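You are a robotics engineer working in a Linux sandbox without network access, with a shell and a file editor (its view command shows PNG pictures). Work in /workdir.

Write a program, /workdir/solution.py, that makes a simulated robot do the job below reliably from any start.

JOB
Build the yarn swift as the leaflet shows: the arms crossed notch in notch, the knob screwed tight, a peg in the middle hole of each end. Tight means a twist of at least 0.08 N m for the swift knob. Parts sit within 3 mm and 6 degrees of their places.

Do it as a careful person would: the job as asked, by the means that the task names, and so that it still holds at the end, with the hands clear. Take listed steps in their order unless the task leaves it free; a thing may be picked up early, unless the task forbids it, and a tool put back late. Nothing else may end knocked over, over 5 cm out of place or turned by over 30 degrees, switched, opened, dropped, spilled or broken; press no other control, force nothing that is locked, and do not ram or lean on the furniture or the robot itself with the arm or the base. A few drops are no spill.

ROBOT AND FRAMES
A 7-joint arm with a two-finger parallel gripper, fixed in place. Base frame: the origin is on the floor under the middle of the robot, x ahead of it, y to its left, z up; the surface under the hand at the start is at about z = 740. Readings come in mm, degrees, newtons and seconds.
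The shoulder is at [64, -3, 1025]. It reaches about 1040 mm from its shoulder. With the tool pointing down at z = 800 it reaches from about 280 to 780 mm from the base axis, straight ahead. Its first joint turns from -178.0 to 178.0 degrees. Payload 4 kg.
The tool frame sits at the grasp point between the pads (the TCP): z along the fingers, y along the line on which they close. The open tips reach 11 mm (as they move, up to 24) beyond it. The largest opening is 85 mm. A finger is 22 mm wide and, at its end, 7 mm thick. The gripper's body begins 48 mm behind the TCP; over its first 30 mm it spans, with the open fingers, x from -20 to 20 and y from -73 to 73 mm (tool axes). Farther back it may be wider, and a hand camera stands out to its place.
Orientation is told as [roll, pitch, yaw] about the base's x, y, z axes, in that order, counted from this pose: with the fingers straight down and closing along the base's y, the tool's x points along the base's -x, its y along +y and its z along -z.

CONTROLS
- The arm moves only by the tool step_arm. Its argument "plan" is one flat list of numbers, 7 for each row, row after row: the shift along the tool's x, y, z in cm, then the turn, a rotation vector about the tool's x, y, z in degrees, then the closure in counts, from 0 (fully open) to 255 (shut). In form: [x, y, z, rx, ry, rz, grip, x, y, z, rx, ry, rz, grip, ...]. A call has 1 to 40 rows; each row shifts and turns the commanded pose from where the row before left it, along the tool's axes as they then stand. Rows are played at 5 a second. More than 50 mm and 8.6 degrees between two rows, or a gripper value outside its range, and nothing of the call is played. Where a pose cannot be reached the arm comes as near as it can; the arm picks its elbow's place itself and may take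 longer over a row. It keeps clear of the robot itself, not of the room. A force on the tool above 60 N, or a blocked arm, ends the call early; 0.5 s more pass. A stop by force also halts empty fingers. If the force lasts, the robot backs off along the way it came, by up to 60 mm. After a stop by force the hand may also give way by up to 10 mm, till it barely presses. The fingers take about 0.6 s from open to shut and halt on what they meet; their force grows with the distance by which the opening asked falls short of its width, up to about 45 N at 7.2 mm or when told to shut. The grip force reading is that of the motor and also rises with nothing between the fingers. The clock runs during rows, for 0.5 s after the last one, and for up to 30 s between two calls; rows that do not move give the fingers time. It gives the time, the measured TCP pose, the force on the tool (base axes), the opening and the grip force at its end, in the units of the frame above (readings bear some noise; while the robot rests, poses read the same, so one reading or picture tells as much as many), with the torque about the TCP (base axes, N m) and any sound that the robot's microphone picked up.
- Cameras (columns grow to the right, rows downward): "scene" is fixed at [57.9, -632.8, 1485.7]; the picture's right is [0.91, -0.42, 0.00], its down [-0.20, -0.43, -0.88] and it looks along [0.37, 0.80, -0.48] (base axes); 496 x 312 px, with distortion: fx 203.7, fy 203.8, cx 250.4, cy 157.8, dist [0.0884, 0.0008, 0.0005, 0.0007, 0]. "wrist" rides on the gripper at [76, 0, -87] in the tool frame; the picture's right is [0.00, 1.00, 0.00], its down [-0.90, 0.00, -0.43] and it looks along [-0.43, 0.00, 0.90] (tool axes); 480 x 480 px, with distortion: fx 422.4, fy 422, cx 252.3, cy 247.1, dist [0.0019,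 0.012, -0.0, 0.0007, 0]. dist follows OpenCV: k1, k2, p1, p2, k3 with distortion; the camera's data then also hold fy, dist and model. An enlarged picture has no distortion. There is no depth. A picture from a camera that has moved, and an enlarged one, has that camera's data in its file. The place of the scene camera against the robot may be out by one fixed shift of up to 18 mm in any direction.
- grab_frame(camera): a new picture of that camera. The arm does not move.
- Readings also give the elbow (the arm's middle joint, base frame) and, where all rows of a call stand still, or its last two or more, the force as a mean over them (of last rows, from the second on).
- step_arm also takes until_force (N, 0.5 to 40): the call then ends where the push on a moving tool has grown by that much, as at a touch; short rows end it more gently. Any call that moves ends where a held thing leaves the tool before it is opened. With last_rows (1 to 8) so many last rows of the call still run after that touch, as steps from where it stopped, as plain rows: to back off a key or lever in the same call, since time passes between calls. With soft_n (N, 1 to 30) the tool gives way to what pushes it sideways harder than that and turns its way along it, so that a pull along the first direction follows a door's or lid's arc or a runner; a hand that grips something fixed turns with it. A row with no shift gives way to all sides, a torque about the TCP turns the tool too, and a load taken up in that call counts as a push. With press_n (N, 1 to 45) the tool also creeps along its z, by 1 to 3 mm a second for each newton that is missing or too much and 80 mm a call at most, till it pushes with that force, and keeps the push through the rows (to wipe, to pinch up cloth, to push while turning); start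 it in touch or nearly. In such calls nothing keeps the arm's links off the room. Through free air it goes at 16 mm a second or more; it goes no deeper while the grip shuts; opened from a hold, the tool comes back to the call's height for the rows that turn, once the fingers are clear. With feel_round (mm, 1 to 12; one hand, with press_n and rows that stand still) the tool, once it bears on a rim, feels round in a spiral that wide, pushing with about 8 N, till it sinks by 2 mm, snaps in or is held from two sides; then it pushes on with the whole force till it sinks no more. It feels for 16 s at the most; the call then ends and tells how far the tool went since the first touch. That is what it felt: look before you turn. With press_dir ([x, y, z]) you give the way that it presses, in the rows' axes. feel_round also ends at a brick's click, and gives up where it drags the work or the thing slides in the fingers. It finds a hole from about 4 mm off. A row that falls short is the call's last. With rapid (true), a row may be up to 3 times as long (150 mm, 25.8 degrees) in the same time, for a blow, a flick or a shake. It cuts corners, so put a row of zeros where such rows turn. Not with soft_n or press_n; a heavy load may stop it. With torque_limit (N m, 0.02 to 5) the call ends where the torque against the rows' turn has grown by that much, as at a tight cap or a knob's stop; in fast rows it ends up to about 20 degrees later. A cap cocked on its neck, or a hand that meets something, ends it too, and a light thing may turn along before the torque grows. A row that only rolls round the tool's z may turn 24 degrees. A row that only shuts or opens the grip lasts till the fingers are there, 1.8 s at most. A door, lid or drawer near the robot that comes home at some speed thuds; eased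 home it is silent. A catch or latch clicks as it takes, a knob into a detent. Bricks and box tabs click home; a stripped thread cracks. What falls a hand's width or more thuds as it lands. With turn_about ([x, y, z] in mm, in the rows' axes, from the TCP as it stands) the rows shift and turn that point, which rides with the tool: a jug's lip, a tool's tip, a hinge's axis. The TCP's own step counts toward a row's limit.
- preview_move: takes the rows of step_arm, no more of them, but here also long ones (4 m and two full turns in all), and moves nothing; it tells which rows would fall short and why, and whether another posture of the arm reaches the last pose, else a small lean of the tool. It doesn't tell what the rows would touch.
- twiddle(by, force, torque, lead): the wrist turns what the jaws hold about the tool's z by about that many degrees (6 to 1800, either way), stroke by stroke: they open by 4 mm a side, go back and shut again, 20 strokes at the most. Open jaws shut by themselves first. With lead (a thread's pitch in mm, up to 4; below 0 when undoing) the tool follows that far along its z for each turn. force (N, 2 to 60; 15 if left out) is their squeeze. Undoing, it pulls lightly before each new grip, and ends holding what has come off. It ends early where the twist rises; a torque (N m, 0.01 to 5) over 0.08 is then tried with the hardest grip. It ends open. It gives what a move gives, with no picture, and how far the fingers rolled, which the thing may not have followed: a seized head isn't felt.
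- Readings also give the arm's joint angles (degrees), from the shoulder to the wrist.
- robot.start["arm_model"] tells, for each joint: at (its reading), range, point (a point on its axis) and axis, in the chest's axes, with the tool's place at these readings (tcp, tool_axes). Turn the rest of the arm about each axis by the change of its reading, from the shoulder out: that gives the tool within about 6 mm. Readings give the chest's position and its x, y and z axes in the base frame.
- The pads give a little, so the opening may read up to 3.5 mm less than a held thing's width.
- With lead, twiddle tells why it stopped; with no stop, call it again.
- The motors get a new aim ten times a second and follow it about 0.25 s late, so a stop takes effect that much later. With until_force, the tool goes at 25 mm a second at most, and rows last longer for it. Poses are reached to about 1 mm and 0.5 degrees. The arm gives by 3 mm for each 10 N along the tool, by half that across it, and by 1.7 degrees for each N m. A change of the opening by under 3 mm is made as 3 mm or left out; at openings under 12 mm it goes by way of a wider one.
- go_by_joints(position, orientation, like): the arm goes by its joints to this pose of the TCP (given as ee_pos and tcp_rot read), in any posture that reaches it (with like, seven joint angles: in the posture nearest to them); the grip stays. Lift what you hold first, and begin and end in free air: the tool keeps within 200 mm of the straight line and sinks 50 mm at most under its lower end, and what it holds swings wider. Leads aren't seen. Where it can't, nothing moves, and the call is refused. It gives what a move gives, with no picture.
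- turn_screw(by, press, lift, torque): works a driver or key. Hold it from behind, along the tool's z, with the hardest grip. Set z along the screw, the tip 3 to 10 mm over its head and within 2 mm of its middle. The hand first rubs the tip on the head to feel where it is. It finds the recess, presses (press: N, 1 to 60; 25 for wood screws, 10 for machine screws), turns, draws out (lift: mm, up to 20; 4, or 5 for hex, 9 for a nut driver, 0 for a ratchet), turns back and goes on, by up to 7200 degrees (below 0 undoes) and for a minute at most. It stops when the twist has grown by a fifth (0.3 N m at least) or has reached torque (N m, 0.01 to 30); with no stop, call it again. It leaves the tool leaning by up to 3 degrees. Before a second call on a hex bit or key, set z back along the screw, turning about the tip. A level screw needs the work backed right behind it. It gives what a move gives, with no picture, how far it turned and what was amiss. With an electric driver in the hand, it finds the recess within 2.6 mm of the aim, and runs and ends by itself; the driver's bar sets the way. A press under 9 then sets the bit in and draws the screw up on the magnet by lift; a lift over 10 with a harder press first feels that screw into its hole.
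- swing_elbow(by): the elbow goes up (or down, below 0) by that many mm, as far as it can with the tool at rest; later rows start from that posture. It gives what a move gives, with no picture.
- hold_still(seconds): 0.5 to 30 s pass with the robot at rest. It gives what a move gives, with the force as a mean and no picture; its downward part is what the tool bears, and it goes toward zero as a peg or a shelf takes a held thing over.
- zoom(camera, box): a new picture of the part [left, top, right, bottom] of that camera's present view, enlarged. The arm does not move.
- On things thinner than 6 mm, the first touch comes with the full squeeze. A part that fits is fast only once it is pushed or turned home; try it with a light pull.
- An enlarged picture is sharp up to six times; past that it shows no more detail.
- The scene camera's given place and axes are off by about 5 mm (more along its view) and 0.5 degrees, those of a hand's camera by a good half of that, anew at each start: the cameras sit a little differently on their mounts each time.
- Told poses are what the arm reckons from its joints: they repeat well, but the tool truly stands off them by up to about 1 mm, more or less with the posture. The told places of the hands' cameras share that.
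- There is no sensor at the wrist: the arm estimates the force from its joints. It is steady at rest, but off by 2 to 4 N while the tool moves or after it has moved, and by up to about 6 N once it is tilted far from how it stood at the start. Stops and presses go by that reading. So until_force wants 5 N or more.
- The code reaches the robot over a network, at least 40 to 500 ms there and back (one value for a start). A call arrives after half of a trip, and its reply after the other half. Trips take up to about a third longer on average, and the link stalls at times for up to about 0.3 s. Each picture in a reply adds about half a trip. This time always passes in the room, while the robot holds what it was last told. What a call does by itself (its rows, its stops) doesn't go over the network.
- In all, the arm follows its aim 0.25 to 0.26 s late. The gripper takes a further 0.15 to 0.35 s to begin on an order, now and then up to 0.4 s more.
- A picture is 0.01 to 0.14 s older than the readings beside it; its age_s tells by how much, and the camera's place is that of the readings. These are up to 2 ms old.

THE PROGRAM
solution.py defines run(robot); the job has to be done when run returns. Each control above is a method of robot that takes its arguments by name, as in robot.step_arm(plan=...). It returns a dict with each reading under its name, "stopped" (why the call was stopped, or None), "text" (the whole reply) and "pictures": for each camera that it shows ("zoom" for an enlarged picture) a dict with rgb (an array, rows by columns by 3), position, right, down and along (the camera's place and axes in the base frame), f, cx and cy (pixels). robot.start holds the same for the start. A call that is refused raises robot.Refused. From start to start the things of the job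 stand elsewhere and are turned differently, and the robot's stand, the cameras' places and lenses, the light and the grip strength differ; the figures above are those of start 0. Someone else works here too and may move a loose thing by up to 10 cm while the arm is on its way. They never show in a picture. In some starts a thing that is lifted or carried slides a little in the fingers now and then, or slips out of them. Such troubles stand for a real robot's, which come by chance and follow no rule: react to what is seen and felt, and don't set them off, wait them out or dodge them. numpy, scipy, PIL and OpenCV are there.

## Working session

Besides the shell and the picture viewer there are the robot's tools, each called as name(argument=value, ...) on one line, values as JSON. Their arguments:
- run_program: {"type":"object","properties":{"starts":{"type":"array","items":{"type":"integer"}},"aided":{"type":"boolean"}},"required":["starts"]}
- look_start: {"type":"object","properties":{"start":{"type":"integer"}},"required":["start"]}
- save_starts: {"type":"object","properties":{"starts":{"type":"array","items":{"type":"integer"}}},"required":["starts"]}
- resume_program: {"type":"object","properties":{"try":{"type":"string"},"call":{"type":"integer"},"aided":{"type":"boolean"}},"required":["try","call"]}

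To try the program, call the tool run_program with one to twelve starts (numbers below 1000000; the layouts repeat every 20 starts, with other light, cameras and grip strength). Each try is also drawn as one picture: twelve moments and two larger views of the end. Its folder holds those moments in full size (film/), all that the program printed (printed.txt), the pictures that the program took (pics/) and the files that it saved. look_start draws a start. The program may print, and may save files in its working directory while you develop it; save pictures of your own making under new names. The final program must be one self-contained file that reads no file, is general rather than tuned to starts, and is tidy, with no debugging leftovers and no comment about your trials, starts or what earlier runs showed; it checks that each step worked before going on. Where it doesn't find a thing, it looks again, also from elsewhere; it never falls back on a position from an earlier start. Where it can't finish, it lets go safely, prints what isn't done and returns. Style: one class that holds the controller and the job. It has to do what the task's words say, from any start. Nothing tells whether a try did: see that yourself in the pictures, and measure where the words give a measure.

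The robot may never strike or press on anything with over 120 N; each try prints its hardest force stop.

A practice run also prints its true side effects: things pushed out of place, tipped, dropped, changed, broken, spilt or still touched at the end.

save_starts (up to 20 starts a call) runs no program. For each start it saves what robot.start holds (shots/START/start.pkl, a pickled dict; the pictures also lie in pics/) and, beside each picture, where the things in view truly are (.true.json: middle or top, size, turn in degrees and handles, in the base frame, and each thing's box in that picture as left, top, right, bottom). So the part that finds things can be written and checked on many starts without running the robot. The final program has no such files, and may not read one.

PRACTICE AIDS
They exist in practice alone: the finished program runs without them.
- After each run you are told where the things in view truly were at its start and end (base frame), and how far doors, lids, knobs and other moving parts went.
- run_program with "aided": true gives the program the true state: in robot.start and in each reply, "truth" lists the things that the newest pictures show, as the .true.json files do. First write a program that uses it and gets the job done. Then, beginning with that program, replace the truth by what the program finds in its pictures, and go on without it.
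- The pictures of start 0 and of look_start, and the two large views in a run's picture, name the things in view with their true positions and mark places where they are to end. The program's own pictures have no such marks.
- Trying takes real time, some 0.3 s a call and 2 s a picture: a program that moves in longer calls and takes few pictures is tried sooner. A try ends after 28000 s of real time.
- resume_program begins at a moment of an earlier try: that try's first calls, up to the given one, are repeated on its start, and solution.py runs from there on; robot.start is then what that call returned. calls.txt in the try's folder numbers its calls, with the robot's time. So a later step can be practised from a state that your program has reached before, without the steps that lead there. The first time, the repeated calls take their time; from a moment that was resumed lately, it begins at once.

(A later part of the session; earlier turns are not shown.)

```bash
cd /workdir; cat src/c_arm.py; sed -n 1,520p src/d_job.py
```

```text
# ---------------------------------------------------------------- the robot's arm

def links_of(start):
    """The shoulder's place, the lengths of the links, and joint ranges that keep off stretched postures."""
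    model = start["arm_model"]
    points = np.array(model["point"] + [model["tcp"]]) + start["chest position"]
    low, high = np.array(model["range"]).T
    low[3], low[5] = 14, 6
    return SimpleNamespace(shoulder=np.r_[points[0, :2], points[1, 2]], low=low, high=high,
                           lengths=norm(points[[3, 5, 7]] - points[[1, 3, 5]], axis=1))


def posture(links, tool):
    """The joint angles, with the elbow straight up, that reach a pose; None where there are none."""
    (upper, fore, hand), along = links.lengths, tool[:3, 2]
    wrist = tool[:3, 3] - hand * along - links.shoulder
    cosine = (wrist @ wrist - upper ** 2 - fore ** 2) / (2 * upper * fore)
    if abs(cosine) > 1:
        return None
    elbow = np.arccos(cosine)
    lift = np.arccos(wrist[2] / norm(wrist)) - np.arctan2(fore * np.sin(elbow), upper + fore * cosine)
    outward = unit(wrist * FLAT)
    forearm, sideways = outward * np.sin(lift + elbow) + Z * np.cos(lift + elbow), np.cross(Z, outward)
    twist = np.arctan2(-along @ sideways, along @ np.cross(sideways, forearm))
    hinge = sideways * np.cos(twist) + np.cross(sideways, forearm) * np.sin(twist)
    roll = np.arctan2(np.cross(hinge, tool[:3, 1]) @ along, -hinge @ tool[:3, 1])
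    joints = np.degrees([np.arctan2(wrist[1], wrist[0]), lift, 0, elbow, twist,
                         np.arccos(np.clip(forearm @ along, -1, 1)), roll])
    return joints if ((joints > links.low) & (joints < links.high)).all() else None


def strain(links, tool):
    """How awkward a pose is for the arm: infinite at or near the limits of its joints."""
    joints = posture(links, tool)
    margin = -1 if joints is None else min((joints - links.low).min(), (links.high - joints).min())
    return np.inf if margin < 8 else 30 / margin + abs(joints[4]) / 60 + abs(joints[6]) / 90


def passable(links, poses):
    """Whether the arm can follow these poses without a jump in any joint."""
    joints = [posture(links, pose) for pose in poses]
    return all(angles is not None for angles in joints) and np.abs(np.diff(joints, axis=0)).max() < 50


def line(start, end, step, long_way=False):
    """Poses along a straight move, at most step mm apart, from the start to the end."""
    first = tool_angles(start[:3, :3])
    change, shift = wrap(tool_angles(end[:3, :3]) - first), end[:3, 3] - start[:3, 3]
    change[0] -= long_way * np.copysign(360, change[0])
    count = 1 + int(max(norm(shift) / step, np.abs(change).sum() / np.clip(step / 4, 1, 8)))
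    return [pose_of(start[:3, 3] + share * shift, tool_axes(*first + share * change))
            for share in np.linspace(0, 1, count + 1)]


def raised(pose, rise):
    return shifted(pose, Z * rise)


def gap_between(pose, other):
    """The distance and the angle between two poses."""
    return norm(difference(pose, other).reshape(2, 3), axis=1)


# ---------------------------------------------------------------- ways to hold and to lay parts

def arm_grasps(pose):
    """Tool poses across an arm, each with a cost: best beside its notch, with the camera over the bore."""
    square = min(pose[:3, 1], pose[:3, 2], key=lambda axis: abs(axis[2]))
    acrosses = [square] + [unit(np.cross(Z, pose[:3, 0]))] * int(abs(square[2]) > 0.2)
    depths = (17, 23) if abs(pose[2, 2]) > 0.9 else (25,)
    holds = [(32, 0), (50, 0), (40, 20), (70, 0), (45, -20)] + [(offset, 0) for offset in (100, 135, 165, 188, -188)]
    for (rank, ((offset, lean), across, depth)), side in product(enumerate(product(holds, acrosses, depths)), (1, -1)):
        x = side * pose[:3, 0]
        z = np.cross(x, across) * -np.sign(np.cross(x, across)[2])
        y = np.cross(z, x)
        cost = 2 * rank + 12 * (depth != depths[0])
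        yield cost, pose_of(pose[:3, 3] - offset * x - depth * z, turn(y * lean) @ np.c_[x, y, z])


def turned_grasps(kind, pose):
    """Tool poses that close squarely on a turned part's axis, each with a cost. Rolled round it, they reach farther."""
    axis, standing = pose[:3, 2], abs(pose[2, 2]) > 0.95
    yaws = range(0, 360, 15) if standing else (heading(axis), heading(-axis))
    rolls = (0,) if standing else (0, 9, -9, 16, -16)
    if axis[2] > 0.95:
        offset, heights = (0, 0, 0), GRIP_HEIGHTS[kind][:1]
        leans = (15, 20, 25, 30, 10, 45, 0) if kind == "peg" else (0, 20, 35)
    else:
        offset, heights, leans = (4, 0, -17), GRIP_HEIGHTS[kind], (-28, -15, 0, -40, 15, 30, 50)
    for (rank, (roll, height, lean)), yaw in product(enumerate(product(rolls, heights, leans)), yaws):
        axes = tool_axes(yaw, lean)
        axes = turn(axis * roll) @ swing(axes[:, 1], axes[:, 1] - axes[:, 1] @ axis * axis) @ axes
        yield 2 * rank, pose_of(place(pose, Z * height) + axes @ offset, axes)


def balanced(pose, tool):
    """Whether a grasp is near enough to a part's middle to lift it; farther out, an arm twists out of the fingers."""
    return norm((tool - pose)[:2, 3]) < 88


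def section_of(pose):
    """The width and the height of an arm as it lies."""
    return (ARM_WIDTH, ARM_HEIGHT) if abs(pose[2, 2]) > 0.7 else (ARM_HEIGHT, ARM_WIDTH)


def tipping(pose, way, offset, yaw):
    """Tool poses that tilt a lying arm onto its long edge, those that then hook it over, and its pose after that."""
    (width, height), axis = section_of(pose), np.cross(Z, way)
    edge = pose[:3, 3] + way * width / 2 - Z * height / 2
    fingertip = pose_of(edge + offset * axis - way * width + Z * (height - TIPPING_BITE))
    grip = pose_of(fingertip[:3, 3] + way * width / 2 + Z * fingertip_reach(width), tool_axes(heading(axis) + yaw))
    tilting = [orbited(grip, edge, angle, axis) for angle in np.linspace(0, TIPPING_TILT, 8)]
    arc = [orbited(fingertip, edge, angle, axis)[:3, 3]
           for angle in np.linspace(TIPPING_TILT, heading((height, width)) + 15, 8)]
    hooking = [shifted(tilting[-1], point - arc[0] + way * TIPPING_SLACK / 2) for point in arc]
    hooking += [hooking[-1] @ pose_of(-back * Z) for back in (10, 20, 30)]
    return tilting, hooking, orbited(pose, edge, 90, axis)


def spun(pose, axis, step=15):
    return [nudged(pose, np.r_[0, 0, 0, axis * angle]) for angle in range(0, 360, step)]


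def orbited(pose, centre, angle, axis=Z):
    """The pose turned about a line through a point."""
    return pose_of(centre, turn(axis * angle)) @ pose_of(-centre) @ pose


def onto_axis(pose, target):
    """A turned part's pose moved by the least turn onto that of a target."""
    return pose_of(target[:3, 3], swing(pose[:3, 2], target[:3, 2]) @ pose[:3, :3])


class SwiftBuilder:
    """Drives the robot and builds the swift. A RuntimeError is a mishap to look into and then try again."""

    def __init__(self, robot):
        self.robot = robot
        self.links = links_of(robot.start)
        self.parts = {}
        self.held = self.handled = self.in_hand = self.board = self.block = None
        self.floor = TABLE + BOARD_THICKNESS
        self.asked = WIDE_OPEN
        self.calibrated = self.surveyed = self.tight = self.heard_fall = False
        self.note(robot.start)
        self.mount = told_mount(robot.start["pictures"]["wrist"], self.tool)
        self.hints = self.glance(robot.start["pictures"]["scene"])

    # ------------------------------------------------------------ moving

    def note(self, reply):
        """Take in the readings of a call, and tell why it stopped."""
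        axes = Rotation.from_euler("xyz", reply["tcp_rot"], degrees=True).as_matrix() @ tool_axes(0)
        self.tool, self.force, self.opening = pose_of(reply["ee_pos"], axes), reply["ft_force"], reply["grip_width"]
        self.aim = self.tool
        self.heard_fall |= "thud" in str(reply.get("heard"))
        if self.held:
            self.parts[self.held] = self.tool @ self.in_hand
            if self.opening < 8:
                name, self.held = self.held, None
                raise RuntimeError(f"the {name} slipped out of the fingers")
        return reply.get("stopped")

    def follow(self, poses, gain=0.4, **options):
        """Play the steps between these poses, and come to rest.

        The joints stick and slip, so only part of the error that is left goes into the start of the next move.
        """
        closure = max(0, round(255 * (1 - self.asked / WIDE_OPEN)))
        rows, reached = [], poses[0]
        for pose in poses[1:] + poses[-1:]:
            step = inv(reached) @ pose
            shift, rotation = step[:3, 3].round(1), turn_of(step[:3, :3]).round(2)
            rows.append([*shift / 10, *rotation, closure])
            reached = reached @ pose_of(shift, turn(rotation))
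        for first in range(0, len(rows), 40):
            stopped = self.note(self.robot.step_arm(plan=np.ravel(rows[first:first + 40]).tolist(), **options))
            if stopped:
                return stopped
        if "press_n" not in options and (gap_between(self.tool, reached) < (3, 2)).all():
            self.aim = nudged(reached, gain * (len(poses) > 1) * difference(self.tool, reached))
        return None

    def move(self, goal, step=20, **options):
        return self.follow(line(self.aim, goal, step), **options)

    def rise(self, height, step=20):
        self.move(raised(self.aim, height), step)

    def set_opening(self, opening):
        if opening != self.asked:
            self.asked = opening
            self.follow([self.aim])

    def settle(self, goal, rises=(), again=3):
        """Come down on a pose by way of these heights over it, and land anew while the hand ends beside it."""
        for rise in (*rises, 0):
            self.move(raised(goal, rise), 8)
        for _ in range(again):
            if (np.abs(difference(self.tool, goal)) < (0.35, 0.35, 0.5, 0.35, 0.35, 0.35)).all():
                break
            self.follow(line(self.aim, raised(goal, 2.5), 8) + line(raised(goal, 2.5), goal, 8))

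    def feel_to(self, goal, step=5, limit=8):
        """Move gently to a pose; False where something is in the way."""
        before, last = self.force, self.tool
        for attempt in range(6):
            if not self.move(goal, step, until_force=limit):
                return gap_between(self.tool, goal)[0] < 4
            if norm(np.subtract(self.force, before)) > limit or attempt and gap_between(self.tool, last)[0] < 1:
                break
            last = self.tool
        return gap_between(self.tool, goal)[0] < 1

    def route(self, start, goal):
        """The lowest clear way: straight up, across, and straight down."""
        step = 16 if self.held else 30
        lowest = min(start[2, 3], goal[2, 3])
        for height, long_way in product(np.arange(lowest, max(lowest + 1, TABLE + 360), 12), (False, True)):
            above = [raised(pose, max(0, height - pose[2, 3])) for pose in (start, goal)]
            legs = line(start, above[0], step), line(*above, step, long_way), line(above[1], goal, step)
            poses = sum(legs, [])
            if passable(self.links, poses) and all(self.free(pose) for pose in legs[1][:1] + legs[1][::-1]):
                return poses
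        return None

    def travel(self, goal):
        poses = self.route(self.aim, goal)
        if not poses:
            legs = [self.route(self.aim, self.hub()), self.route(self.hub(), goal)]
            if not all(legs):
                raise RuntimeError("there is no clear way")
            poses = legs[0] + legs[1]
        stopped = self.follow(poses)
        if stopped or (gap_between(self.tool, goal) > (6, 3)).any():
            raise RuntimeError(f"the hand did not arrive: {stopped or 'out of reach'}")

    def hub(self):
        """A high pose in the middle of the work, with room to turn."""
        outward = unit(((self.hints[0] if self.board is None else self.board[:3, 3]) - self.links.shoulder) * FLAT)
        return pose_of(self.links.shoulder * FLAT + 470 * outward + Z * (TABLE + 330), tool_axes(heading(-outward), 15))

    def unwind(self):
        """Rise, and go by the joints to the hub with the elbow straight up."""
        self.rise(max(0, TABLE + 240 - self.tool[2, 3]))
        goal = self.hub()
        angles = Rotation.from_matrix(goal[:3, :3] @ tool_axes(0)).as_euler("xyz", degrees=True)
        try:
            self.note(self.robot.go_by_joints(position=goal[:3, 3].tolist(), orientation=angles.tolist(),
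                                              like=posture(self.links, goal).tolist()))
        except self.robot.Refused:
            self.move(goal)

    # ------------------------------------------------------------ room to move

    def ground(self, points, margin=4):
        """The height of the table, the board or the pegs' block under points, or within a margin round them."""
        if self.board is None:
            return np.full(np.shape(points)[:-1], self.floor)
        local = place(inv(self.board), points)[..., :2]
        on_board = ((local > BOARD_EDGES[0] - margin) & (local < BOARD_EDGES[1] + margin)).all(axis=-1)
        heights = np.where(on_board, self.floor, TABLE)
        if self.block is not None:
            heights = heights + BLOCK_HEIGHT * (np.abs(local - self.block) < (BLOCK_SIZE + margin) / 2).all(axis=-1)
        return heights

    def behind(self, points):
        """How far points lie behind the foot, towards the leaflet."""
        return (points - self.board[:3, 3]) @ self.board[:3, 1]

    def leaflet(self):
        """How far behind the foot the leaflet stands at the least; it is beyond any peg that has rolled up to it."""
        ends = [end for name in self.parts.keys() & PEGS for end in place(self.parts[name], [0 * Z, PEG_LENGTH * Z])]
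        return max([LEAFLET_DISTANCES[0]] + [self.behind(end) + 6 for end in ends])

    def handy(self, point):
        """Whether a hand that points straight down reaches a point with ease."""
        return norm((point - self.links.shoulder) * FLAT) < self.links.lengths[:2].sum() - 45

    def room(self, tool, opening, skip=None, load=None):
        """How far the hand and its load are from the other parts and the leaflet, and how high over the ground."""
        boxes = hand_boxes(opening)
        corners = place(tool, box_corners(boxes))
        if load is not None:
            corners = np.r_[corners, place(tool @ load, SURFACES[kind_of(skip)])]
        gaps = [100.0]
        if self.board is not None:
            gaps.append((self.leaflet() + LEAFLET_SLOPE * (corners[:, 2] - TABLE) - self.behind(corners)).min())
        for kind, pose in self.others(skip):
            points = place(pose, SURFACES[kind])
            points = points[points[:, 2] > corners[:, 2].min() - 40]
            gaps.append(box_distance(boxes, place(inv(tool), points)).min(initial=100))
            if load is not None:
                gaps.append(distance(kind_of(skip), place(inv(tool @ load), points)).min(initial=100))
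< truncated lines 297-350 >
...do not show it."""
        found = max((fit(views, kind_of(name), guess, spread, reach, self.others(name))
                     for guess in (self.parts[name], *guesses)), key=lambda found: found.score * (found.amount > 12))
        if found.score > GOOD_FIT and found.amount > 12:
            self.parts[name] = found.pose
            return True
        return False

    def still_there(self, name, view):
        """Follow small moves of a part that rests on something, and make sure which way an arm's notch looks."""
        flipped = lookalikes("arm", self.parts[name], 180)[1:] if name in ARMS else ()
        return self.refit(name, [view], (3, 3, 0.3, 0.2, 0.2, 2), 4, flipped)

    def check_hold(self, views):
        """Measure how the held part sits in the fingers, where it may have slid or swung."""
        def best(slides, spread, reach):
            guesses = [self.tool @ pose_of((x, 0, z), turn(Y * angle)) @ self.in_hand for angle, (x, z) in slides]
            fits = [fit(views, kind_of(self.held), guess, spread, reach, self.others(self.held), self.tool)
                    for guess in guesses]
            return max((found for found in fits if found.amount >= 0.5 * fits[0].amount),
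                       key=lambda found: found.score + 0.03 * (found is fits[0]))

        found = best(product((0, 4, -4), [(0, 0)]), (1.5, 0.5, 1.5, 0.6, 2, 0.6), 2.5)
        if found.score < GOOD_FIT + 0.1:
            slid = best(product((0, 8, -8, 18, -18), ((0, 0), (-4, 8), (8, 0), (-8, 0))), (6, 0.6, 6, 0.6, 8, 0.6), 6)
            found = max(found, slid, key=lambda found: found.score)
        if found.score < GOOD_FIT - 0.1:
            raise RuntimeError(f"the {self.held} does not show in the fingers as it should")
        self.parts[self.held], self.in_hand = found.pose, inv(self.tool) @ found.pose

    # ------------------------------------------------------------ finding

    def glance(self, picture):
        """Where to look first: the places within reach where the scene camera shows the foot's colour, then below."""
        view = make_view(picture, self.tool, self.opening, told_mount(picture, self.tool))
        points = find_blobs(view, "foot", self.floor, 65, 0.08) + [self.tool[:3, 3] * FLAT + Z * self.floor]
        return [point for point in points[:-1] if 300 < norm((point - self.links.shoulder) * FLAT) < 800] + points[-1:]

    def guesses(self, kind, view, point, turns, height=0):
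        """Poses, in these turns and at a height over the ground, of a part whose middle shows at a point."""
        sight = (point - view.camera[:3, 3]) / (point[2] - view.camera[2, 3])
        poses = [resting(kind, axes, point * FLAT + Z * (self.ground(point) + height)) for axes in turns]
        return [shifted(pose, sight * FLAT * (place(pose, MIDDLES[kind])[2] - point[2])) for pose in poses]

    def sightings(self, name, view):
        """For each thing in a picture that may be this part, the poses that it may have."""
        kind, others = kind_of(name), self.others(name)
        if kind == "foot":
            return [[pose_of(point * FLAT + Z * self.floor + shift) for shift in (*ring(6) * 28, *ring(3) * 8)]
                    for point in find_blobs(view, kind, self.floor + 10, 65, 0.08)]
        if kind == "knob":
            turns = [np.eye(3), turn(X * 180)] + [turn(Z * angle) @ turn(Y * 90) for angle in range(0, 360, 45)]
            lying = [self.guesses(kind, view, point, turns)
                     for point in find_blobs(view, kind, self.floor + 15, 15, 0.15, others)]
            return lying + ([[raised(self.seat(name), rise) for rise in (0, 6, 12)]] if self.cross() else [])
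        if kind == "peg":
            turns = [turn(Z * way) @ turn(Y * tilt) for way, tilt in product((0, 180), (90, 65, 115))]
            lying = [self.guesses(kind, view, middle, turn(Z * angle) @ turns)
                     + self.guesses(kind, view, middle, turn(Z * angle) @ turns[::3], WASHER_TOP + ARM_HEIGHT)
                     for middle, angle in find_bars(view, kind, self.floor + 9, PEG_LENGTH - 10, 16, 0.08, others)]
            heads = find_heads([view], *field_of(view, self.floor + PEG_LENGTH))
            holes = [[self.hole(arm, end)] for arm, end in HOLES if self.seated(arm)]
            return lying + [[pose_of(head - Z * PEG_LENGTH)] for head in heads] + holes
        turns = [turn(X * roll) for roll in (0, 180, 90, 35, -35)]
        lying = [[pose for along in (0, 25, -25, 50, -50, 75, -75)
                  for pose in self.guesses(kind, view, middle + along * direction(angle), turn(Z * angle) @ turns)]
                 for middle, angle in find_bars(view, kind, self.floor + 15, ARM_LENGTH, ARM_WIDTH, 0.08, others)]
        return lying + ([spun(self.seat("lower arm"), Z, 6)[:30]] if self.surveyed and "foot" in self.parts else [])

    def vacant(self, name, pose):
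        """Whether a part may be in this pose: before the leaflet, and not where one of its kind is known to be."""
        kind = kind_of(name)
        if self.calibrated and self.behind(place(pose, MIDDLES[kind])) > LEAFLET_DISTANCES[1]:
            return False
        return all(overlap(kind, pose, other) < 0.25 for other_kind, other in self.others(name) if other_kind == kind)

    def unrest(self, name, pose):
        """How far a part in this pose would hang in the air or lie sunk in the bench. A lost arm may lie under it."""
        points = place(pose, SURFACES[kind_of(name)])
        height = (points[:, 2] - self.ground(points)).min()
        gaps = [gap_of(*other, kind_of(name), pose) for other in self.others(name)]
        gaps += [abs(height - ARM_HEIGHT) for arm in ARMS if arm != name and arm not in self.parts]
        sunk = np.minimum(self.ground(points, -4), self.floor) - points[:, 2]
        return max(min([height] + gaps), sunk.max())

    def rough_fits(self, name, views, guesses, reach=14):
        """Fits from each guess, the best first. More outline counts for more, and so does resting on something."""
        kind = kind_of(name)
        spread = (15, 15, 3, 1, 1, 0.01) if kind == "foot" else (15, 15, 6, 8, 8, 12)
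        fits = [fit(views, kind, guess, spread, 8 if kind == "knob" else reach, self.others(name)) for guess in guesses]
        fits = [found for found in fits if found.amount > 20 and self.vacant(name, found.pose)]
        for found in fits:
            found.score += 0.06 * np.log(found.amount / max(other.amount for other in fits))
            if len(views) > 1:
                found.score -= np.clip(0.03 * (self.unrest(name, found.pose) - 2), 0, 0.2)
        return sorted(fits, key=lambda found: -found.score)

    def lay(self, name, views):
        """Take a part that nearly lies level on the ground as lying exactly so, where the pictures agree."""
        kind, pose = kind_of(name), self.parts[name]
        self.parts[name] = levelled(kind, pose, self.ground(place(pose, MIDDLES[kind])))
        near = (gap_between(self.parts[name], pose) < ((8, 12) if kind == "knob" else (3, 2))).all()
        if not (near and self.refit(name, views, (3, 3, 0.05, 0.05, 0.05, 2), 3)):
            self.parts[name] = pose

    def slide_arm(self, name, views, fits, point):
        """The fit of an arm through a point for which most outline speaks.

        A fit that is off lengthwise, or takes two stacked arms for one on its side, still follows the long edges.
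        """
        def merit(found, par=0.45):
            return found.amount * (found.score - par)

        best = max(fits, key=lambda found: found.score)
        if best.score > FAIR_FIT and merit(best) < 40 * len(views):
            stances = lookalikes("arm", best.pose @ pose_of(X * place(inv(best.pose), point)))[:2]
            flat = max(stances, key=lambda stance: abs(stance[2, 2]))
            stacked = levelled("arm", flat, self.ground(point) + ARM_HEIGHT)
            stances += [stacked @ pose_of(aside * Y) for aside in (7, -7) if self.surveyed]
            slid = [stance @ pose_of(along * X) for stance, along in product(stances, range(-220, 221, 20))]
            for found in sorted(self.rough_fits(name, views, slid), key=lambda found: -merit(found, 0.3))[:4]:
                fits = fits + [found] + self.rough_fits(name, views, lookalikes("arm", found.pose, 60))
        return max(fits, key=merit)

    def confirm(self, name, guesses, again=True):
        """Look closely, from two sides once the camera is calibrated, and take the guess that fits best."""
        kind = kind_of(name)
        middle = place(guesses[0], MIDDLES[kind])
        far = norm((middle - self.links.shoulder) * FLAT) > 0.65 * self.links.lengths[:2].sum()
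        wishes = [(middle, 320, 0, 25), (middle, 320, 30, 50) if far else (middle, 320, 60, 0)]
        views = list(self.looks(*wishes[:1 + self.calibrated], width={"knob": 110, "peg": 170}.get(kind)))
        fits = self.rough_fits(name, views, guesses)
        if fits:
            fits += self.rough_fits(name, views, lookalikes(kind, fits[0].pose, 30))
        if fits and kind == "arm":
            fits = [self.slide_arm(name, views, fits, middle)]
        if kind == "peg" and len(views) > 1 and all(found.score < SURE_FIT for found in fits):
            fits += self.rough_fits(name, views, [find_tumbled_peg(views, middle, self.others(name))], 2)
        best = max(fits, key=lambda found: found.score, default=None)
        if best is None or best.score < FOUND_FIT:
            return False
        if again and norm(place(best.pose, MIDDLES[kind]) - middle) > 100:
            return self.confirm(name, [best.pose], again=False)
        self.parts[name] = best.pose
        self.lay(name, views)
        return True

    def sweep(self, near=None):
        """Pictures of the whole bench, beginning near a point: from above, then from the side."""
        if self.board is None:
            ahead = heading(self.hints[0] - self.links.shoulder)
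            targets = self.hints + [self.links.shoulder * FLAT + 560 * direction(ahead + aside) + Z * self.floor
                                    for aside in (25, -25, 50, -50)]
        else:
            targets = list(place(self.board, [(x, y, 0) for y in (-70, 90) for x in (0, 170, -170, 330, -330)]))
        if near is not None:
            targets = [near * FLAT + Z * self.floor] + sorted(targets, key=lambda target: norm(target - near))
        for span, aside, lean in ((460, 0, 25), (340, 80, 5)):
            yield from self.looks(*[(target, span, aside, lean) for target in targets])

    def find(self, name, near=None):
        """Find a part near a point or where it last was, or else anywhere on the bench."""
        kind, last = kind_of(name), self.parts.pop(name, None)
        likely, tried = [], []
        if last is not None:
            near = place(last, MIDDLES[kind])
            likely = [[last], [levelled(kind, pose, self.ground(near)) for pose in lookalikes(kind, last)]]
        for view in self.sweep(near):
            groups = [self.rough_fits(name, [view], guesses) for guesses in self.sightings(name, view) + likely]
            for fits in sorted(filter(None, groups), key=lambda fits: -fits[0].score):
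                spot, score = place(fits[0].pose, MIDDLES[kind]) * FLAT, fits[0].score
                if score > max([FAIR_FIT] + [old + 0.05 for other, old in tried if norm(other - spot) < 40]):
                    if self.confirm(name, [found.pose for found in fits[:10]]):
                        return
                    tried.append((spot, score))
        raise LookupError(f"the {name} is nowhere to be seen")

    def seek(self, name):
        """Find a part that is not needed just now."""
        try:
            self.find(name)
        except LookupError as trouble:
            print(f"Going on, though {trouble}.")

    def sort_arms(self):
        """The arms are alike: the lower one is that whose notch looks up, else the topmost, else the foremost."""
        def rank(pose):
            return round(tilt_of(pose) / 90), self.behind(pose[:3, 3]) - 30 * pose[2, 3]

        if set(ARMS) <= self.parts.keys():
            self.parts.update(zip(ARMS, sorted((self.parts[name] for name in ARMS), key=rank)))

    def find_pegs(self):
        """Find the pegs that stand in their block, and the board's direction from their pattern."""
        for view in self.sweep(place(self.board, X * BOARD_EDGES[0, 0] * 0.8)):
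            for centre in find_blobs(view, "peg", self.floor + BLOCK_HEIGHT, 60, 0.1, self.others(None)):
                top = centre * FLAT + Z * (self.floor + 1 + PEG_LENGTH)
                views = list(self.looks((top, 190, 0, 25), (top, 190, 70, 15)))
                fits = [fit(views, "peg", pose_of(head - Z * PEG_LENGTH), (3, 3, 0.3, 0.1, 0.1, 0.01), 3)
                        for head in find_heads(views, top, 200)] if views else []
                fits = sorted((found for found in fits if found.score > GOOD_FIT), key=lambda found: -found.score)
                if len(fits) >= 3:
                    self.parts.update(zip(PEGS, [found.pose for found in fits]))
                    places = [found.pose[:3, 3] for found in fits[:4]]
                    errors = [wrap(4 * (heading(b - a) - heading(self.board[:3, 0]))) / 4
                              for a, b in combinations(places, 2) if np.abs(norm(b - a) - PEG_SPACINGS).min() < 3]
                    self.board = nudged(self.board, np.r_[0, 0, 0, Z * np.median(errors or [0])])
                    local = place(inv(self.board), places)[:, :2]
                    self.block = (local.min(axis=0) + local.max(axis=0)) / 2
                    return
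        raise LookupError("the pegs are nowhere to be seen")

    def calibrate_camera(self):
        """Find how the camera sits on the hand, from the foot and the arms seen in several turns of it.

        An arm that these pictures do not bear out is found anew.
        """
        target = (self.parts["foot"][:3, 3] + self.parts["upper arm"][:3, 3]) / 2
        wishes = (330, 0, 25), (290, 80, 0), (230, 0, 12), (290, -80, 0)
        views = list(self.looks(*[(target, *wish) for wish in wishes]))
        for reach in (8, 3, 2):
            sightings = []
            for name in ("foot", *ARMS):
                kind = kind_of(name)
                self.parts[name] = levelled(kind, self.parts[name], self.floor)
                spread = (reach, reach, 0.5, 0.05, 0.05, 2 if name in ARMS else 0.01)
                fits = [fit([view], kind, self.parts[name], spread, reach, self.others(name)) for view in views]
                sightings += [(name, self.parts[name], found.matches[0]) for found in fits if found.score > FAIR_FIT]
            if len(sightings) < 6:
                raise RuntimeError("too little was seen to calibrate the camera")
            self.mount, self.floor = calibrate(sightings, self.mount, self.floor)
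            for view in views:
                view.camera = view.tool @ self.mount
            for name in ("foot", *ARMS):
```

```bash
cd /workdir; sed -n 232,290p src/d_job.py; echo .......; sed -n 520,900p src/d_job.py
```

```text
            if load is not None:
                gaps.append(distance(kind_of(skip), place(inv(tool @ load), points)).min(initial=100))
        return min(gaps), (corners[:, 2] - self.ground(corners)).min()

    def free(self, tool):
        """Whether the hand as it is may pass through this pose."""
        gap, height = self.room(tool, self.opening, self.held, self.in_hand if self.held else None)
        return gap > 12 and height > 25

    def accessible(self, tool, opening, margin, skip=None):
        """Whether the open hand can come straight down to this pose."""
        rooms = (self.room(raised(tool, rise), opening, skip) for rise in (0, 20, 45, HOVER))
        return (np.isfinite(strain(self.links, raised(tool, HOVER)))
                and all(gap > margin and height > 1.5 for gap, height in rooms))

    # ------------------------------------------------------------ seeing

    def others(self, name):
        return [(kind_of(other), pose) for other, pose in self.parts.items() if other != name]

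    def look(self, point=None, width=None):
        """A picture from the wrist; with a width, an enlarged one of so many mm round a point."""
        if width is None:
            picture = self.robot.grab_frame(camera="wrist")["pictures"]["wrist"]
        else:
            whole = make_view(self.robot.start["pictures"]["wrist"], self.tool, self.opening, self.mount)
            picture = self.robot.zoom(camera="wrist", box=box_round(whole, point, width))["pictures"]["zoom"]
        return make_view(picture, self.tool, self.opening, self.mount)

    def viewpoint(self, target, span, aside=0, lean=25):
        """A pose that has a point in the middle of the picture, as near to the wish as the arm and the room allow."""
        outward = heading(self.links.shoulder - target)
        changes = product((0, 25, -25, 50, -50, 80, -80, 120, -120), (0, 12, -12, 24, -25, 36), (0, 60, 120))
        for more_aside, more_lean, farther in sorted(changes, key=lambda change: np.abs(change) @ (1, 2, 1)):
            axes = tool_axes(outward + aside + more_aside, lean + more_lean)
            sight = axes @ self.mount[:3, 2]
            tool = pose_of(target - (span + farther) * sight - axes @ self.mount[:3, 3], axes)
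            if np.isfinite(strain(self.links, tool)) and (np.array(self.room(tool, self.opening)) > (25, 50)).all():
                return tool
        return None

    def looks(self, *wishes, width=None):
        """Pictures from those of the wished viewpoints that can be reached."""
        for target, *wish in wishes:
            tool = self.viewpoint(target, *wish)
            if tool is None:
                continue
            try:
                self.travel(tool)
            except RuntimeError:
                self.unwind()
            else:
                yield self.look(target, width)

    def refit(self, name, views, spread, reach, guesses=()):
        """Correct a part's pose from pictures, trying other guesses too; False where they do not show it."""
        found = max((fit(views, kind_of(name), guess, spread, reach, self.others(name))
                     for guess in (self.parts[name], *guesses)), key=lambda found: found.score * (found.amount > 12))
        if found.score > GOOD_FIT and found.amount > 12:
.......
            for name in ("foot", *ARMS):
                kind = kind_of(name)
                self.parts[name], *others = [levelled(kind, pose, self.floor)
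                                             for pose in lookalikes(kind, self.parts[name])]
                self.refit(name, views, (4, 4, 0.02, 0.02, 0.02, 1 if name in ARMS else 0.01), max(reach, 5), others)
        self.calibrated = True
        for name in ARMS:
            found = fit(views, "arm", self.parts[name], np.full(6, 0.5), 1, self.others(name))
            if found.score < SURE_FIT or found.amount < 100:
                self.find(name)

    def survey(self):
        """Find all the parts and calibrate the camera."""
        self.parts.clear()
        self.find("foot")
        foot = self.parts["foot"][:3, 3] * FLAT + Z * self.floor
        self.board = pose_of(foot, turn(Z * (heading(foot - self.links.shoulder) - 90)))
        for name in ARMS:
            self.find(name, place(self.board, -70 * Y))
        self.calibrate_camera()
        self.sort_arms()
        along = self.parts["upper arm"][:3, 0]
        self.board = pose_of(self.parts["foot"][:3, 3] * FLAT + Z * self.floor,
                             turn(Z * heading(along * np.sign(along @ self.board[:3, 0]))))
        self.find_pegs()
        self.find("knob", place(self.board, X * BOARD_EDGES[1, 0] * 0.75))
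        self.surveyed = True
        for name in PEGS:
            if name not in self.parts:
                self.seek(name)

    def look_round(self):
        """Check that each part is where it is thought to be; find any that is not, or whose handling failed."""
        def in_place(name):
            spread = (1.5, 1.5, 0.3, 0.3, 0.3, 0.3)
            fits = [fit([view], kind_of(name), self.parts[name], spread, 3, self.others(name)) for view in views]
            return name != self.handled and sum(found.amount * (found.score - GOOD_FIT) for found in fits) > 0

        def on_stud():
            return [arm for arm in ARMS if self.seated(arm) and any(
                self.track_cross(arm, views, 8, turns) is not None for turns in ((0, 3, -3), range(-42, 43, 4)))]

        self.set_opening(WIDE_OPEN)
        self.heard_fall = False
        views = list(self.looks(*[(place(self.board, (x, 0, 40)), 370) for x in (0, -170, 170)]))
        stack, foot, arms = self.cross() + ["knob"] * self.tight, self.parts["foot"], on_stud()
        if not self.refit("foot", views[:1], (3, 3, 0.02, 0.02, 0.02, 0.01), 5) and not arms:
            self.find("foot")
        shift = (self.parts["foot"] - foot)[:3, 3] * FLAT
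        self.parts.update({name: shifted(self.parts[name], shift) for name in stack})
        sure = ["foot"] + ["knob", *ARMS] * self.tight + [arm for arm in on_stud() if arm != self.handled]
        astray = {name: self.parts[name] for name in self.parts if name not in sure and not in_place(name)}
        self.parts = {name: pose for name, pose in self.parts.items() if name not in astray}
        for name in sorted(astray, key=lambda name: (name in PEGS, name != self.handled)):
            self.parts[name] = astray[name]
            if not in_place(name):
                self.seek(name)
        self.handled = None
        self.sort_arms()

    # ------------------------------------------------------------ handling

    def supposing(self, parts):
        """A copy to plan with, which takes the parts to be elsewhere."""
        twin = copy(self)
        twin.parts = parts
        return twin

    def top_side(self, name):
        """The direction of that side of a part which belongs on top."""
        return self.parts[name][:3, 2] * (-1 if name == "upper arm" else 1)

    def grasps(self, name):
        """The grasps that the arm can reach, the easiest first, raised till the fingertips clear the ground.

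        The tips must still reach under the widest part of a lying peg, or they squeeze it out.
        """
        kind, pose = kind_of(name), self.parts[name]
        tips = box_corners(hand_boxes(18 if kind == "peg" else 26)[[0, 4]])
        bottom = place(pose, SURFACES[kind])[:, 2].min()
        ranked = []
        for cost, tool in arm_grasps(pose) if kind == "arm" else turned_grasps(kind, pose):
            corners, up = place(tool, tips), Z - tool[2, 1] * tool[:3, 1]
            lack = (np.maximum(self.ground(corners), bottom) + 2.5 - corners[:, 2]).max()
            tool = shifted(tool, up / up[2] * max(0, lack))
            lowest = place(tool, [(x, 0, fingertip_reach(0)) for x in (-11, 11)])[:, 2].min()
            if kind != "peg" or abs(pose[2, 2]) > 0.2 or lowest < place(pose, MIDDLES[kind])[2] - 1.2:
                ranked.append((cost + strain(self.links, tool), tool))
        return [tool for cost, tool in sorted(ranked, key=lambda entry: entry[0]) if np.isfinite(cost)]

    def delivery(self, name, tool, goals, margins=(8, 3)):
        """Of a part's goals, the one that is easiest to reach when it is held from this pose of the tool."""
        ends = [goal @ inv(self.parts[name]) @ tool for goal in goals]
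        costs = [strain(self.links, end) if end[2, 2] < 0.05 and end[2, 0] > -0.7 else np.inf for end in ends]
        for margin, index in product(margins, np.argsort(costs)):
            end = ends[index]
            if np.isfinite(costs[index]) and self.accessible(end, OPENINGS[kind_of(name)], margin, name):
                # A hand that lies nearly level may meet a limit of the wrist on its way down.
                if end[2, 2] < -0.6 or passable(self.links, line(end, raised(end, self.hub()[2, 3] - end[2, 3]), 16)):
                    return goals[index]
        return None

    def plan(self, name, goals):
        """A grasp and an opening with which a part can be taken to one of its goals, which depend on the grasp."""
        kind = kind_of(name)
        fits = (OPENINGS[kind], 7), (OPENINGS[kind], 3), (TIGHT_OPENINGS[kind], 1)
        for (opening, margin), tool in product(fits, self.grasps(name)):
            if (self.accessible(tool, opening, margin)
                    and self.delivery(name, tool, goals(name, tool), [max(margin, 3)]) is not None):
                gaps = [self.room(raised(tool, rise), opening, name, inv(tool) @ self.parts[name])[0]
                        for rise in (0, 15, 30, 45)]
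                if min(gaps) > min(gaps[0], 0) - 3:
                    return tool, opening
        return None

    def approach(self, name, tool, opening):
        """Come down round a part, following small moves of it; False where it is not as it was thought to be."""
        def goal():
            return self.parts[name] @ inv(in_hand)

        def seen():
            return self.still_there(name, self.look()) and gap_between(goal(), tool)[1] < 20

        in_hand, self.handled = inv(tool) @ self.parts[name], name
        self.set_opening(opening)
        self.travel(raised(tool, HOVER))
        if seen():
            if opening < OPENINGS[kind_of(name)]:
                self.settle(raised(goal(), 32))
            if self.feel_to(raised(goal(), 6)) and seen():
                self.settle(goal(), (3,))
                return True
        return False

    def grasp(self, name, goals):
        """Shut the fingers on a part, following it if it is moved meanwhile; False where no grasp will do."""
        for _ in range(5):
            plan, before = self.plan(name, goals), self.parts[name]
            if plan is None:
                return False
            tool, opening = plan
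            if self.approach(name, tool, opening):
                self.set_opening(0)
                if self.opening > 12:
                    self.held, self.in_hand = name, inv(self.tool) @ self.parts[name]
                    return True
                self.set_opening(opening)
            self.rise(tool[2, 3] + HOVER - self.tool[2, 3])
            if gap_between(self.parts[name], before)[1] < 90:
                self.set_opening(WIDE_OPEN)
                self.find(name)
        raise RuntimeError(f"the {name} could not be gripped")

    def lift(self):
        name, start = self.held, self.aim
        self.feel_to(raised(start, 25), limit=10)
        if self.tool[2, 3] < start[2, 3] + 16:
            self.move(start, 5)
            self.release()
            raise RuntimeError(f"the {name} is caught")
        self.check_hold([self.look()])

    def release(self, back=0):
        """Ease the squeeze, open the fingers little by little, draw them back and up, and look."""
        name, self.held = self.held, None
        for opening in (self.opening - 1.5, self.opening + 2.5, OPENINGS[kind_of(name)]):
            self.set_opening(opening)
        if back:
            self.move(self.aim @ pose_of(-back * Z), 8)
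        self.rise(HOVER - back)
        return self.look()

    def free_spots(self, name, axes):
        """Poses for a part on the board, in easy reach and clear of the other parts and of the cross to be."""
        kind = kind_of(name)
        grid = ((0, 50, -30), (-115, -145, -170, -183)) if kind == "arm" else ((105, -105, 150, -150), (-70, 75))
        spots = place(self.board, list(product(*grid, [0.3])))
        poses = [resting(kind, axes, spot) for spot in spots if self.handy(spot)]
        return [pose for pose in poses if all(gap_of(kind, pose, *other) > 20 for other in self.others(name))]

    def parkings(self, name, tool):
        """Goals on the board that bring a part the right way up, or from which it can be brought so."""
        kind, pose, top = kind_of(name), self.parts[name], self.top_side(name)
        wrong = angle_between(top, Z)
        if kind != "arm":
            axes = (turn(tool[:3, 1] * 90) if kind == "knob" and wrong > 125 else swing(top, Z)) @ pose[:3, :3]
            spots = [orbited(spot, place(spot, MIDDLES[kind]), angle)
                     for spot in self.free_spots(name, axes) for angle in range(0, 360, 30)]
            if kind == "knob" or wrong < (100 if self.handy(place(pose, MIDDLES[kind])) else 45):
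                return spots
            # A peg that is far off or head down is first laid flat, with the hand above it.
            level = min((swing(top, np.cross(way, tool[:3, 1])) for way in (Z, -Z)),
                        key=lambda axes: axes[2] @ tool[:3, 2])
            return spots + [spot for angle in range(0, 360, 60)
                            for spot in self.free_spots(name, turn(Z * angle) @ level @ pose[:3, :3])]
        if not balanced(pose, tool):
            return []
        level = turn(Z * -self.skew(name)) @ levelled(kind, pose, 0)[:3, :3]
        spots = [spot for spot in self.free_spots(name, level) + self.free_spots(name, turn(Z * 180) @ level)
                 if self.held or (gap_between(spot, pose) > (10, 5)).any()]
        return [spot for spot in spots if wrong < 45 or self.supposing({**self.parts, name: spot}).way_to_tip(name)]

    def put_down(self):
        """Set the held part down on a free spot of the board."""
        name = self.held
        goal = self.delivery(name, self.tool, self.parkings(name, self.tool))
        if goal is None:
            raise RuntimeError(f"there is no place for the {name}")
        self.travel(raised(goal @ inv(self.in_hand), 35))
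        self.check_hold([self.look()])
        goal = onto_axis(self.parts[name], goal) @ inv(self.in_hand)
        if self.feel_to(raised(goal, 3), 3, 6):
            self.settle(goal, again=1)
        view = self.release(30)
        if self.refit(name, [view], (3, 3, 1, 2, 2, 2), 4) and angle_between(self.top_side(name), Z) < 5:
            self.lay(name, [view])
        else:
            self.find(name)

    def park(self, name):
        """Move a part to a free spot; False where no grasp will do."""
        if not self.grasp(name, self.parkings):
            return False
        self.lift()
        self.put_down()
        return True

    def way_to_tip(self, name):
        """How an arm that lies level but wrong side up can be rolled a quarter turn; None where it cannot."""
        pose, top = self.parts[name], self.top_side(name)
        if name not in ARMS or top[2] > 0.7 or (gap_between(pose, levelled("arm", pose, self.floor)) > 2).any():
            return None
        across, width = unit(np.cross(Z, pose[:3, 0])), section_of(pose)[0]
        for way, offset, yaw in product((across, -across), (32, -32, 60, -60), (0, 180)):
            tilting, hooking, end = tipping(pose, way, offset, yaw)
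            path = tilting + hooking
            if (top @ way < 0.5 and np.isfinite([strain(self.links, tool) for tool in path]).all()
                    and passable(self.links, path) and self.accessible(path[0], width + 14, 3)
                    and min(self.room(tool, width + TIPPING_SLACK, name)[0] for tool in path) > 2
                    and all(gap_of("arm", end, *other) > 5 for other in self.others(name))
                    and (self.ground(place(end, SURFACES["arm"])) == self.floor).all()):
                return way, offset, yaw
        return None

    def tip(self, name):
        """Try to roll an arm a quarter turn towards the right way up; False where there is no way to."""
        choice = self.way_to_tip(name)
        if choice is None:
            return False
        grip, width = tipping(self.parts[name], *choice)[0][0], section_of(self.parts[name])[0]
        guesses = []
        if self.approach(name, grip, width + 14):
            across = unit(np.cross(Z, self.parts[name][:3, 0]))
            tilting, hooking, end = tipping(self.parts[name], across * np.sign(across @ choice[0]), *choice[1:])
            self.set_opening(0)
            stopped = self.follow([self.aim] + tilting, until_force=15)
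            self.set_opening(width + TIPPING_SLACK)
            if not stopped:
                self.follow([self.aim] + hooking, until_force=15)
            guesses = [end]
        self.move(raised(grip, HOVER))
        self.set_opening(OPENINGS["arm"])
        if not self.refit(name, [self.look()], (3, 3, 0.05, 0.05, 0.05, 2), 5, guesses):
            self.find(name)
        return True

    def way_to_roll(self, name):
        """Where the shut fingertips begin and end as they roll a lying peg towards the lane; None where they cannot."""
        pose = self.parts[name]
        across = np.cross(Z, pose[:3, 2])
        across, behind = across * np.sign(across @ self.board[:3, 1]), self.behind(place(pose, MIDDLES["peg"]))
        stroke = np.clip(LANE - behind, -ROLLING_STROKE, ROLLING_STROKE)
        if name not in PEGS or behind < BOARD_EDGES[1, 1] or abs(stroke) < 3 or across @ self.board[:3, 1] < 0.7:
            return None
        for lean, height in product((22, 30), (54, 40, 68)):
            axes = tool_axes(heading(-across), lean)
            start = pose_of(place(pose, Z * height) - axes @ (stroke / 2, 0, fingertip_reach(0) + PEG_RADIUS), axes)
            end = shifted(start, stroke * (across + axes[:, 0]))
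            if all(self.accessible(tool, 0, 0, name) for tool in (start, end)) and passable(self.links, [start, end]):
                return start, end
        return None

    def roll_peg(self, name):
        """Roll a peg a little way from the leaflet or the board's edge; False where there is no way to."""
        stroke, before = self.way_to_roll(name), self.parts[name]
        if stroke is None:
            return False
        if self.approach(name, raised(stroke[0], 1), 0):
            start, end = (raised(tool, -ROLLING_PRESS) for tool in self.way_to_roll(name) or stroke)
            self.follow([self.aim] + line(start, end, 3), until_force=20)
            self.parts[name] = shifted(before, (self.tool - start)[:3, 3] * FLAT / 2)
        self.move(self.aim @ pose_of(-10 * Z), 5)
        self.rise(HOVER)
        self.set_opening(OPENINGS["peg"])
        if not self.still_there(name, self.look()):
            self.find(name)
        return True

    def drag(self, name, way):
        """Pull an arm along the board by any part of it that the fingers can get at; False where there is none."""
        if not self.grasp(name, lambda *_: [shifted(self.parts[name], SLIDE * way)]):
            return False
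        self.feel_to(shifted(self.aim, SLIDE * way + Z), limit=12)
        self.release()
        self.look_round()
        return True

    def shove(self, name, way):
        """Push a part along with the shut fingertips; False where there is no room for that."""
        kind, pose = kind_of(name), self.parts[name]
        points = place(pose, SURFACES[kind])
        rear = points[points @ way < (points @ way).min() + 2].mean(axis=0)
        for yaw, lean in product((0, 180), (0, 20, -20)):
            axes = tool_axes(heading(way) + yaw, lean)
            start = pose_of(rear - 19 * way - fingertip_reach(0) * axes[:, 2] + Z * abs(lean) / 8, axes)
            path = line(start, shifted(start, (SLIDE + 8) * way), 10)
            rooms = np.array([self.room(tool, 0, name) for tool in path])
            if self.accessible(start, 0, 1.5) and passable(self.links, path) and rooms.min() > 1.5:
                break
        else:
            return False
        self.handled = name
        self.set_opening(0)
        self.travel(raised(start, HOVER))
        self.settle(raised(start, 25), again=1)
        if self.feel_to(start):
            self.feel_to(path[-1], limit=12)
            self.move(shifted(self.aim, -5 * way), 5)
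        self.rise(HOVER)
        self.set_opening(WIDE_OPEN)
        self.parts[name] = shifted(pose, way * max(0, way @ (self.tool - start)[:3, 3] - 3))
        self.look_round()
        return True

    def clear_ways(self, name):
        """The directions in which a part can be pushed without running into anything or off the board."""
        kind, pose = kind_of(name), self.parts[name]
        along = pose[:3, 0 if kind == "arm" else 2]
        ways = [direction(heading(along) + angle) for angle in range(0, 360, 45)]

        def room(part):
            points = place(part, SURFACES[kind])
            gaps = [gap_of(kind, part, *other) for other in self.others(name)]
            inside = -box_distance(np.c_[BOARD_EDGES, [-500, 500]][None], place(inv(self.board), points)).max()
            return np.minimum([min(gaps), inside, (points[:, 2] - self.ground(points)).min()], 1)

        return [way for way in ways if all((room(shifted(pose, step * way)) > room(pose) - 2.5).all()
                                           for step in np.linspace(0, SLIDE, 5))]

    def elbow_room(self, name):
        """The most room that the hand has at any grasp by which a part can be lifted."""
        return max((min(self.room(raised(tool, rise), OPENINGS[kind_of(name)], name)[0] for rise in (0, 20, 45))
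                    for tool in self.grasps(name) if balanced(self.parts[name], tool)), default=-100)

    def uncover(self, name):
        """Make room for the hand at a part: set a loose part aside, turn the cross, or slide a part along."""
        def within_reach(parts):
            twin = self.supposing(parts)
            return twin.way_to_roll(name) or twin.plan(name, twin.parkings)

        def room_after(mover, way):
            return self.supposing({**self.parts, mover: shifted(self.parts[mover], SLIDE * way)}).elbow_room(name)

        fixed = [name, "foot", *self.cross()] + ["knob"] * self.tight
        gaps = {other: gap_of(kind_of(name), self.parts[name], kind_of(other), pose)
                for other, pose in self.parts.items() if other not in fixed}
        for other, gap in gaps.items():
            if gap < 100 and within_reach({key: self.parts[key] for key in self.parts if key != other}):
                if self.park(other):
                    return
        for angle in (20, -20, 32, -32, 45, -45) if self.cross() else ():
            if within_reach(self.turned_cross(angle)) and self.turn_cross(angle):
                return
        room, movers = self.elbow_room(name), [name] + [other for other in gaps if gaps[other] < 35]
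        slides = [(room_after(mover, way) - room, mover, way) for mover in movers for way in self.clear_ways(mover)]
        slides.sort(key=lambda slide: -slide[0])
        if any(gain > 3 and (self.drag if mover in ARMS else self.shove)(mover, way) for gain, mover, way in slides):
            return
        # Of two arms that lie side by side, one is pushed out lengthwise, so that its end can be gripped.
        if not any(mover in ARMS and abs(way @ self.parts[mover][:3, 0]) > 0.9 and self.shove(mover, way)
                   for _, mover, way in slides):
```

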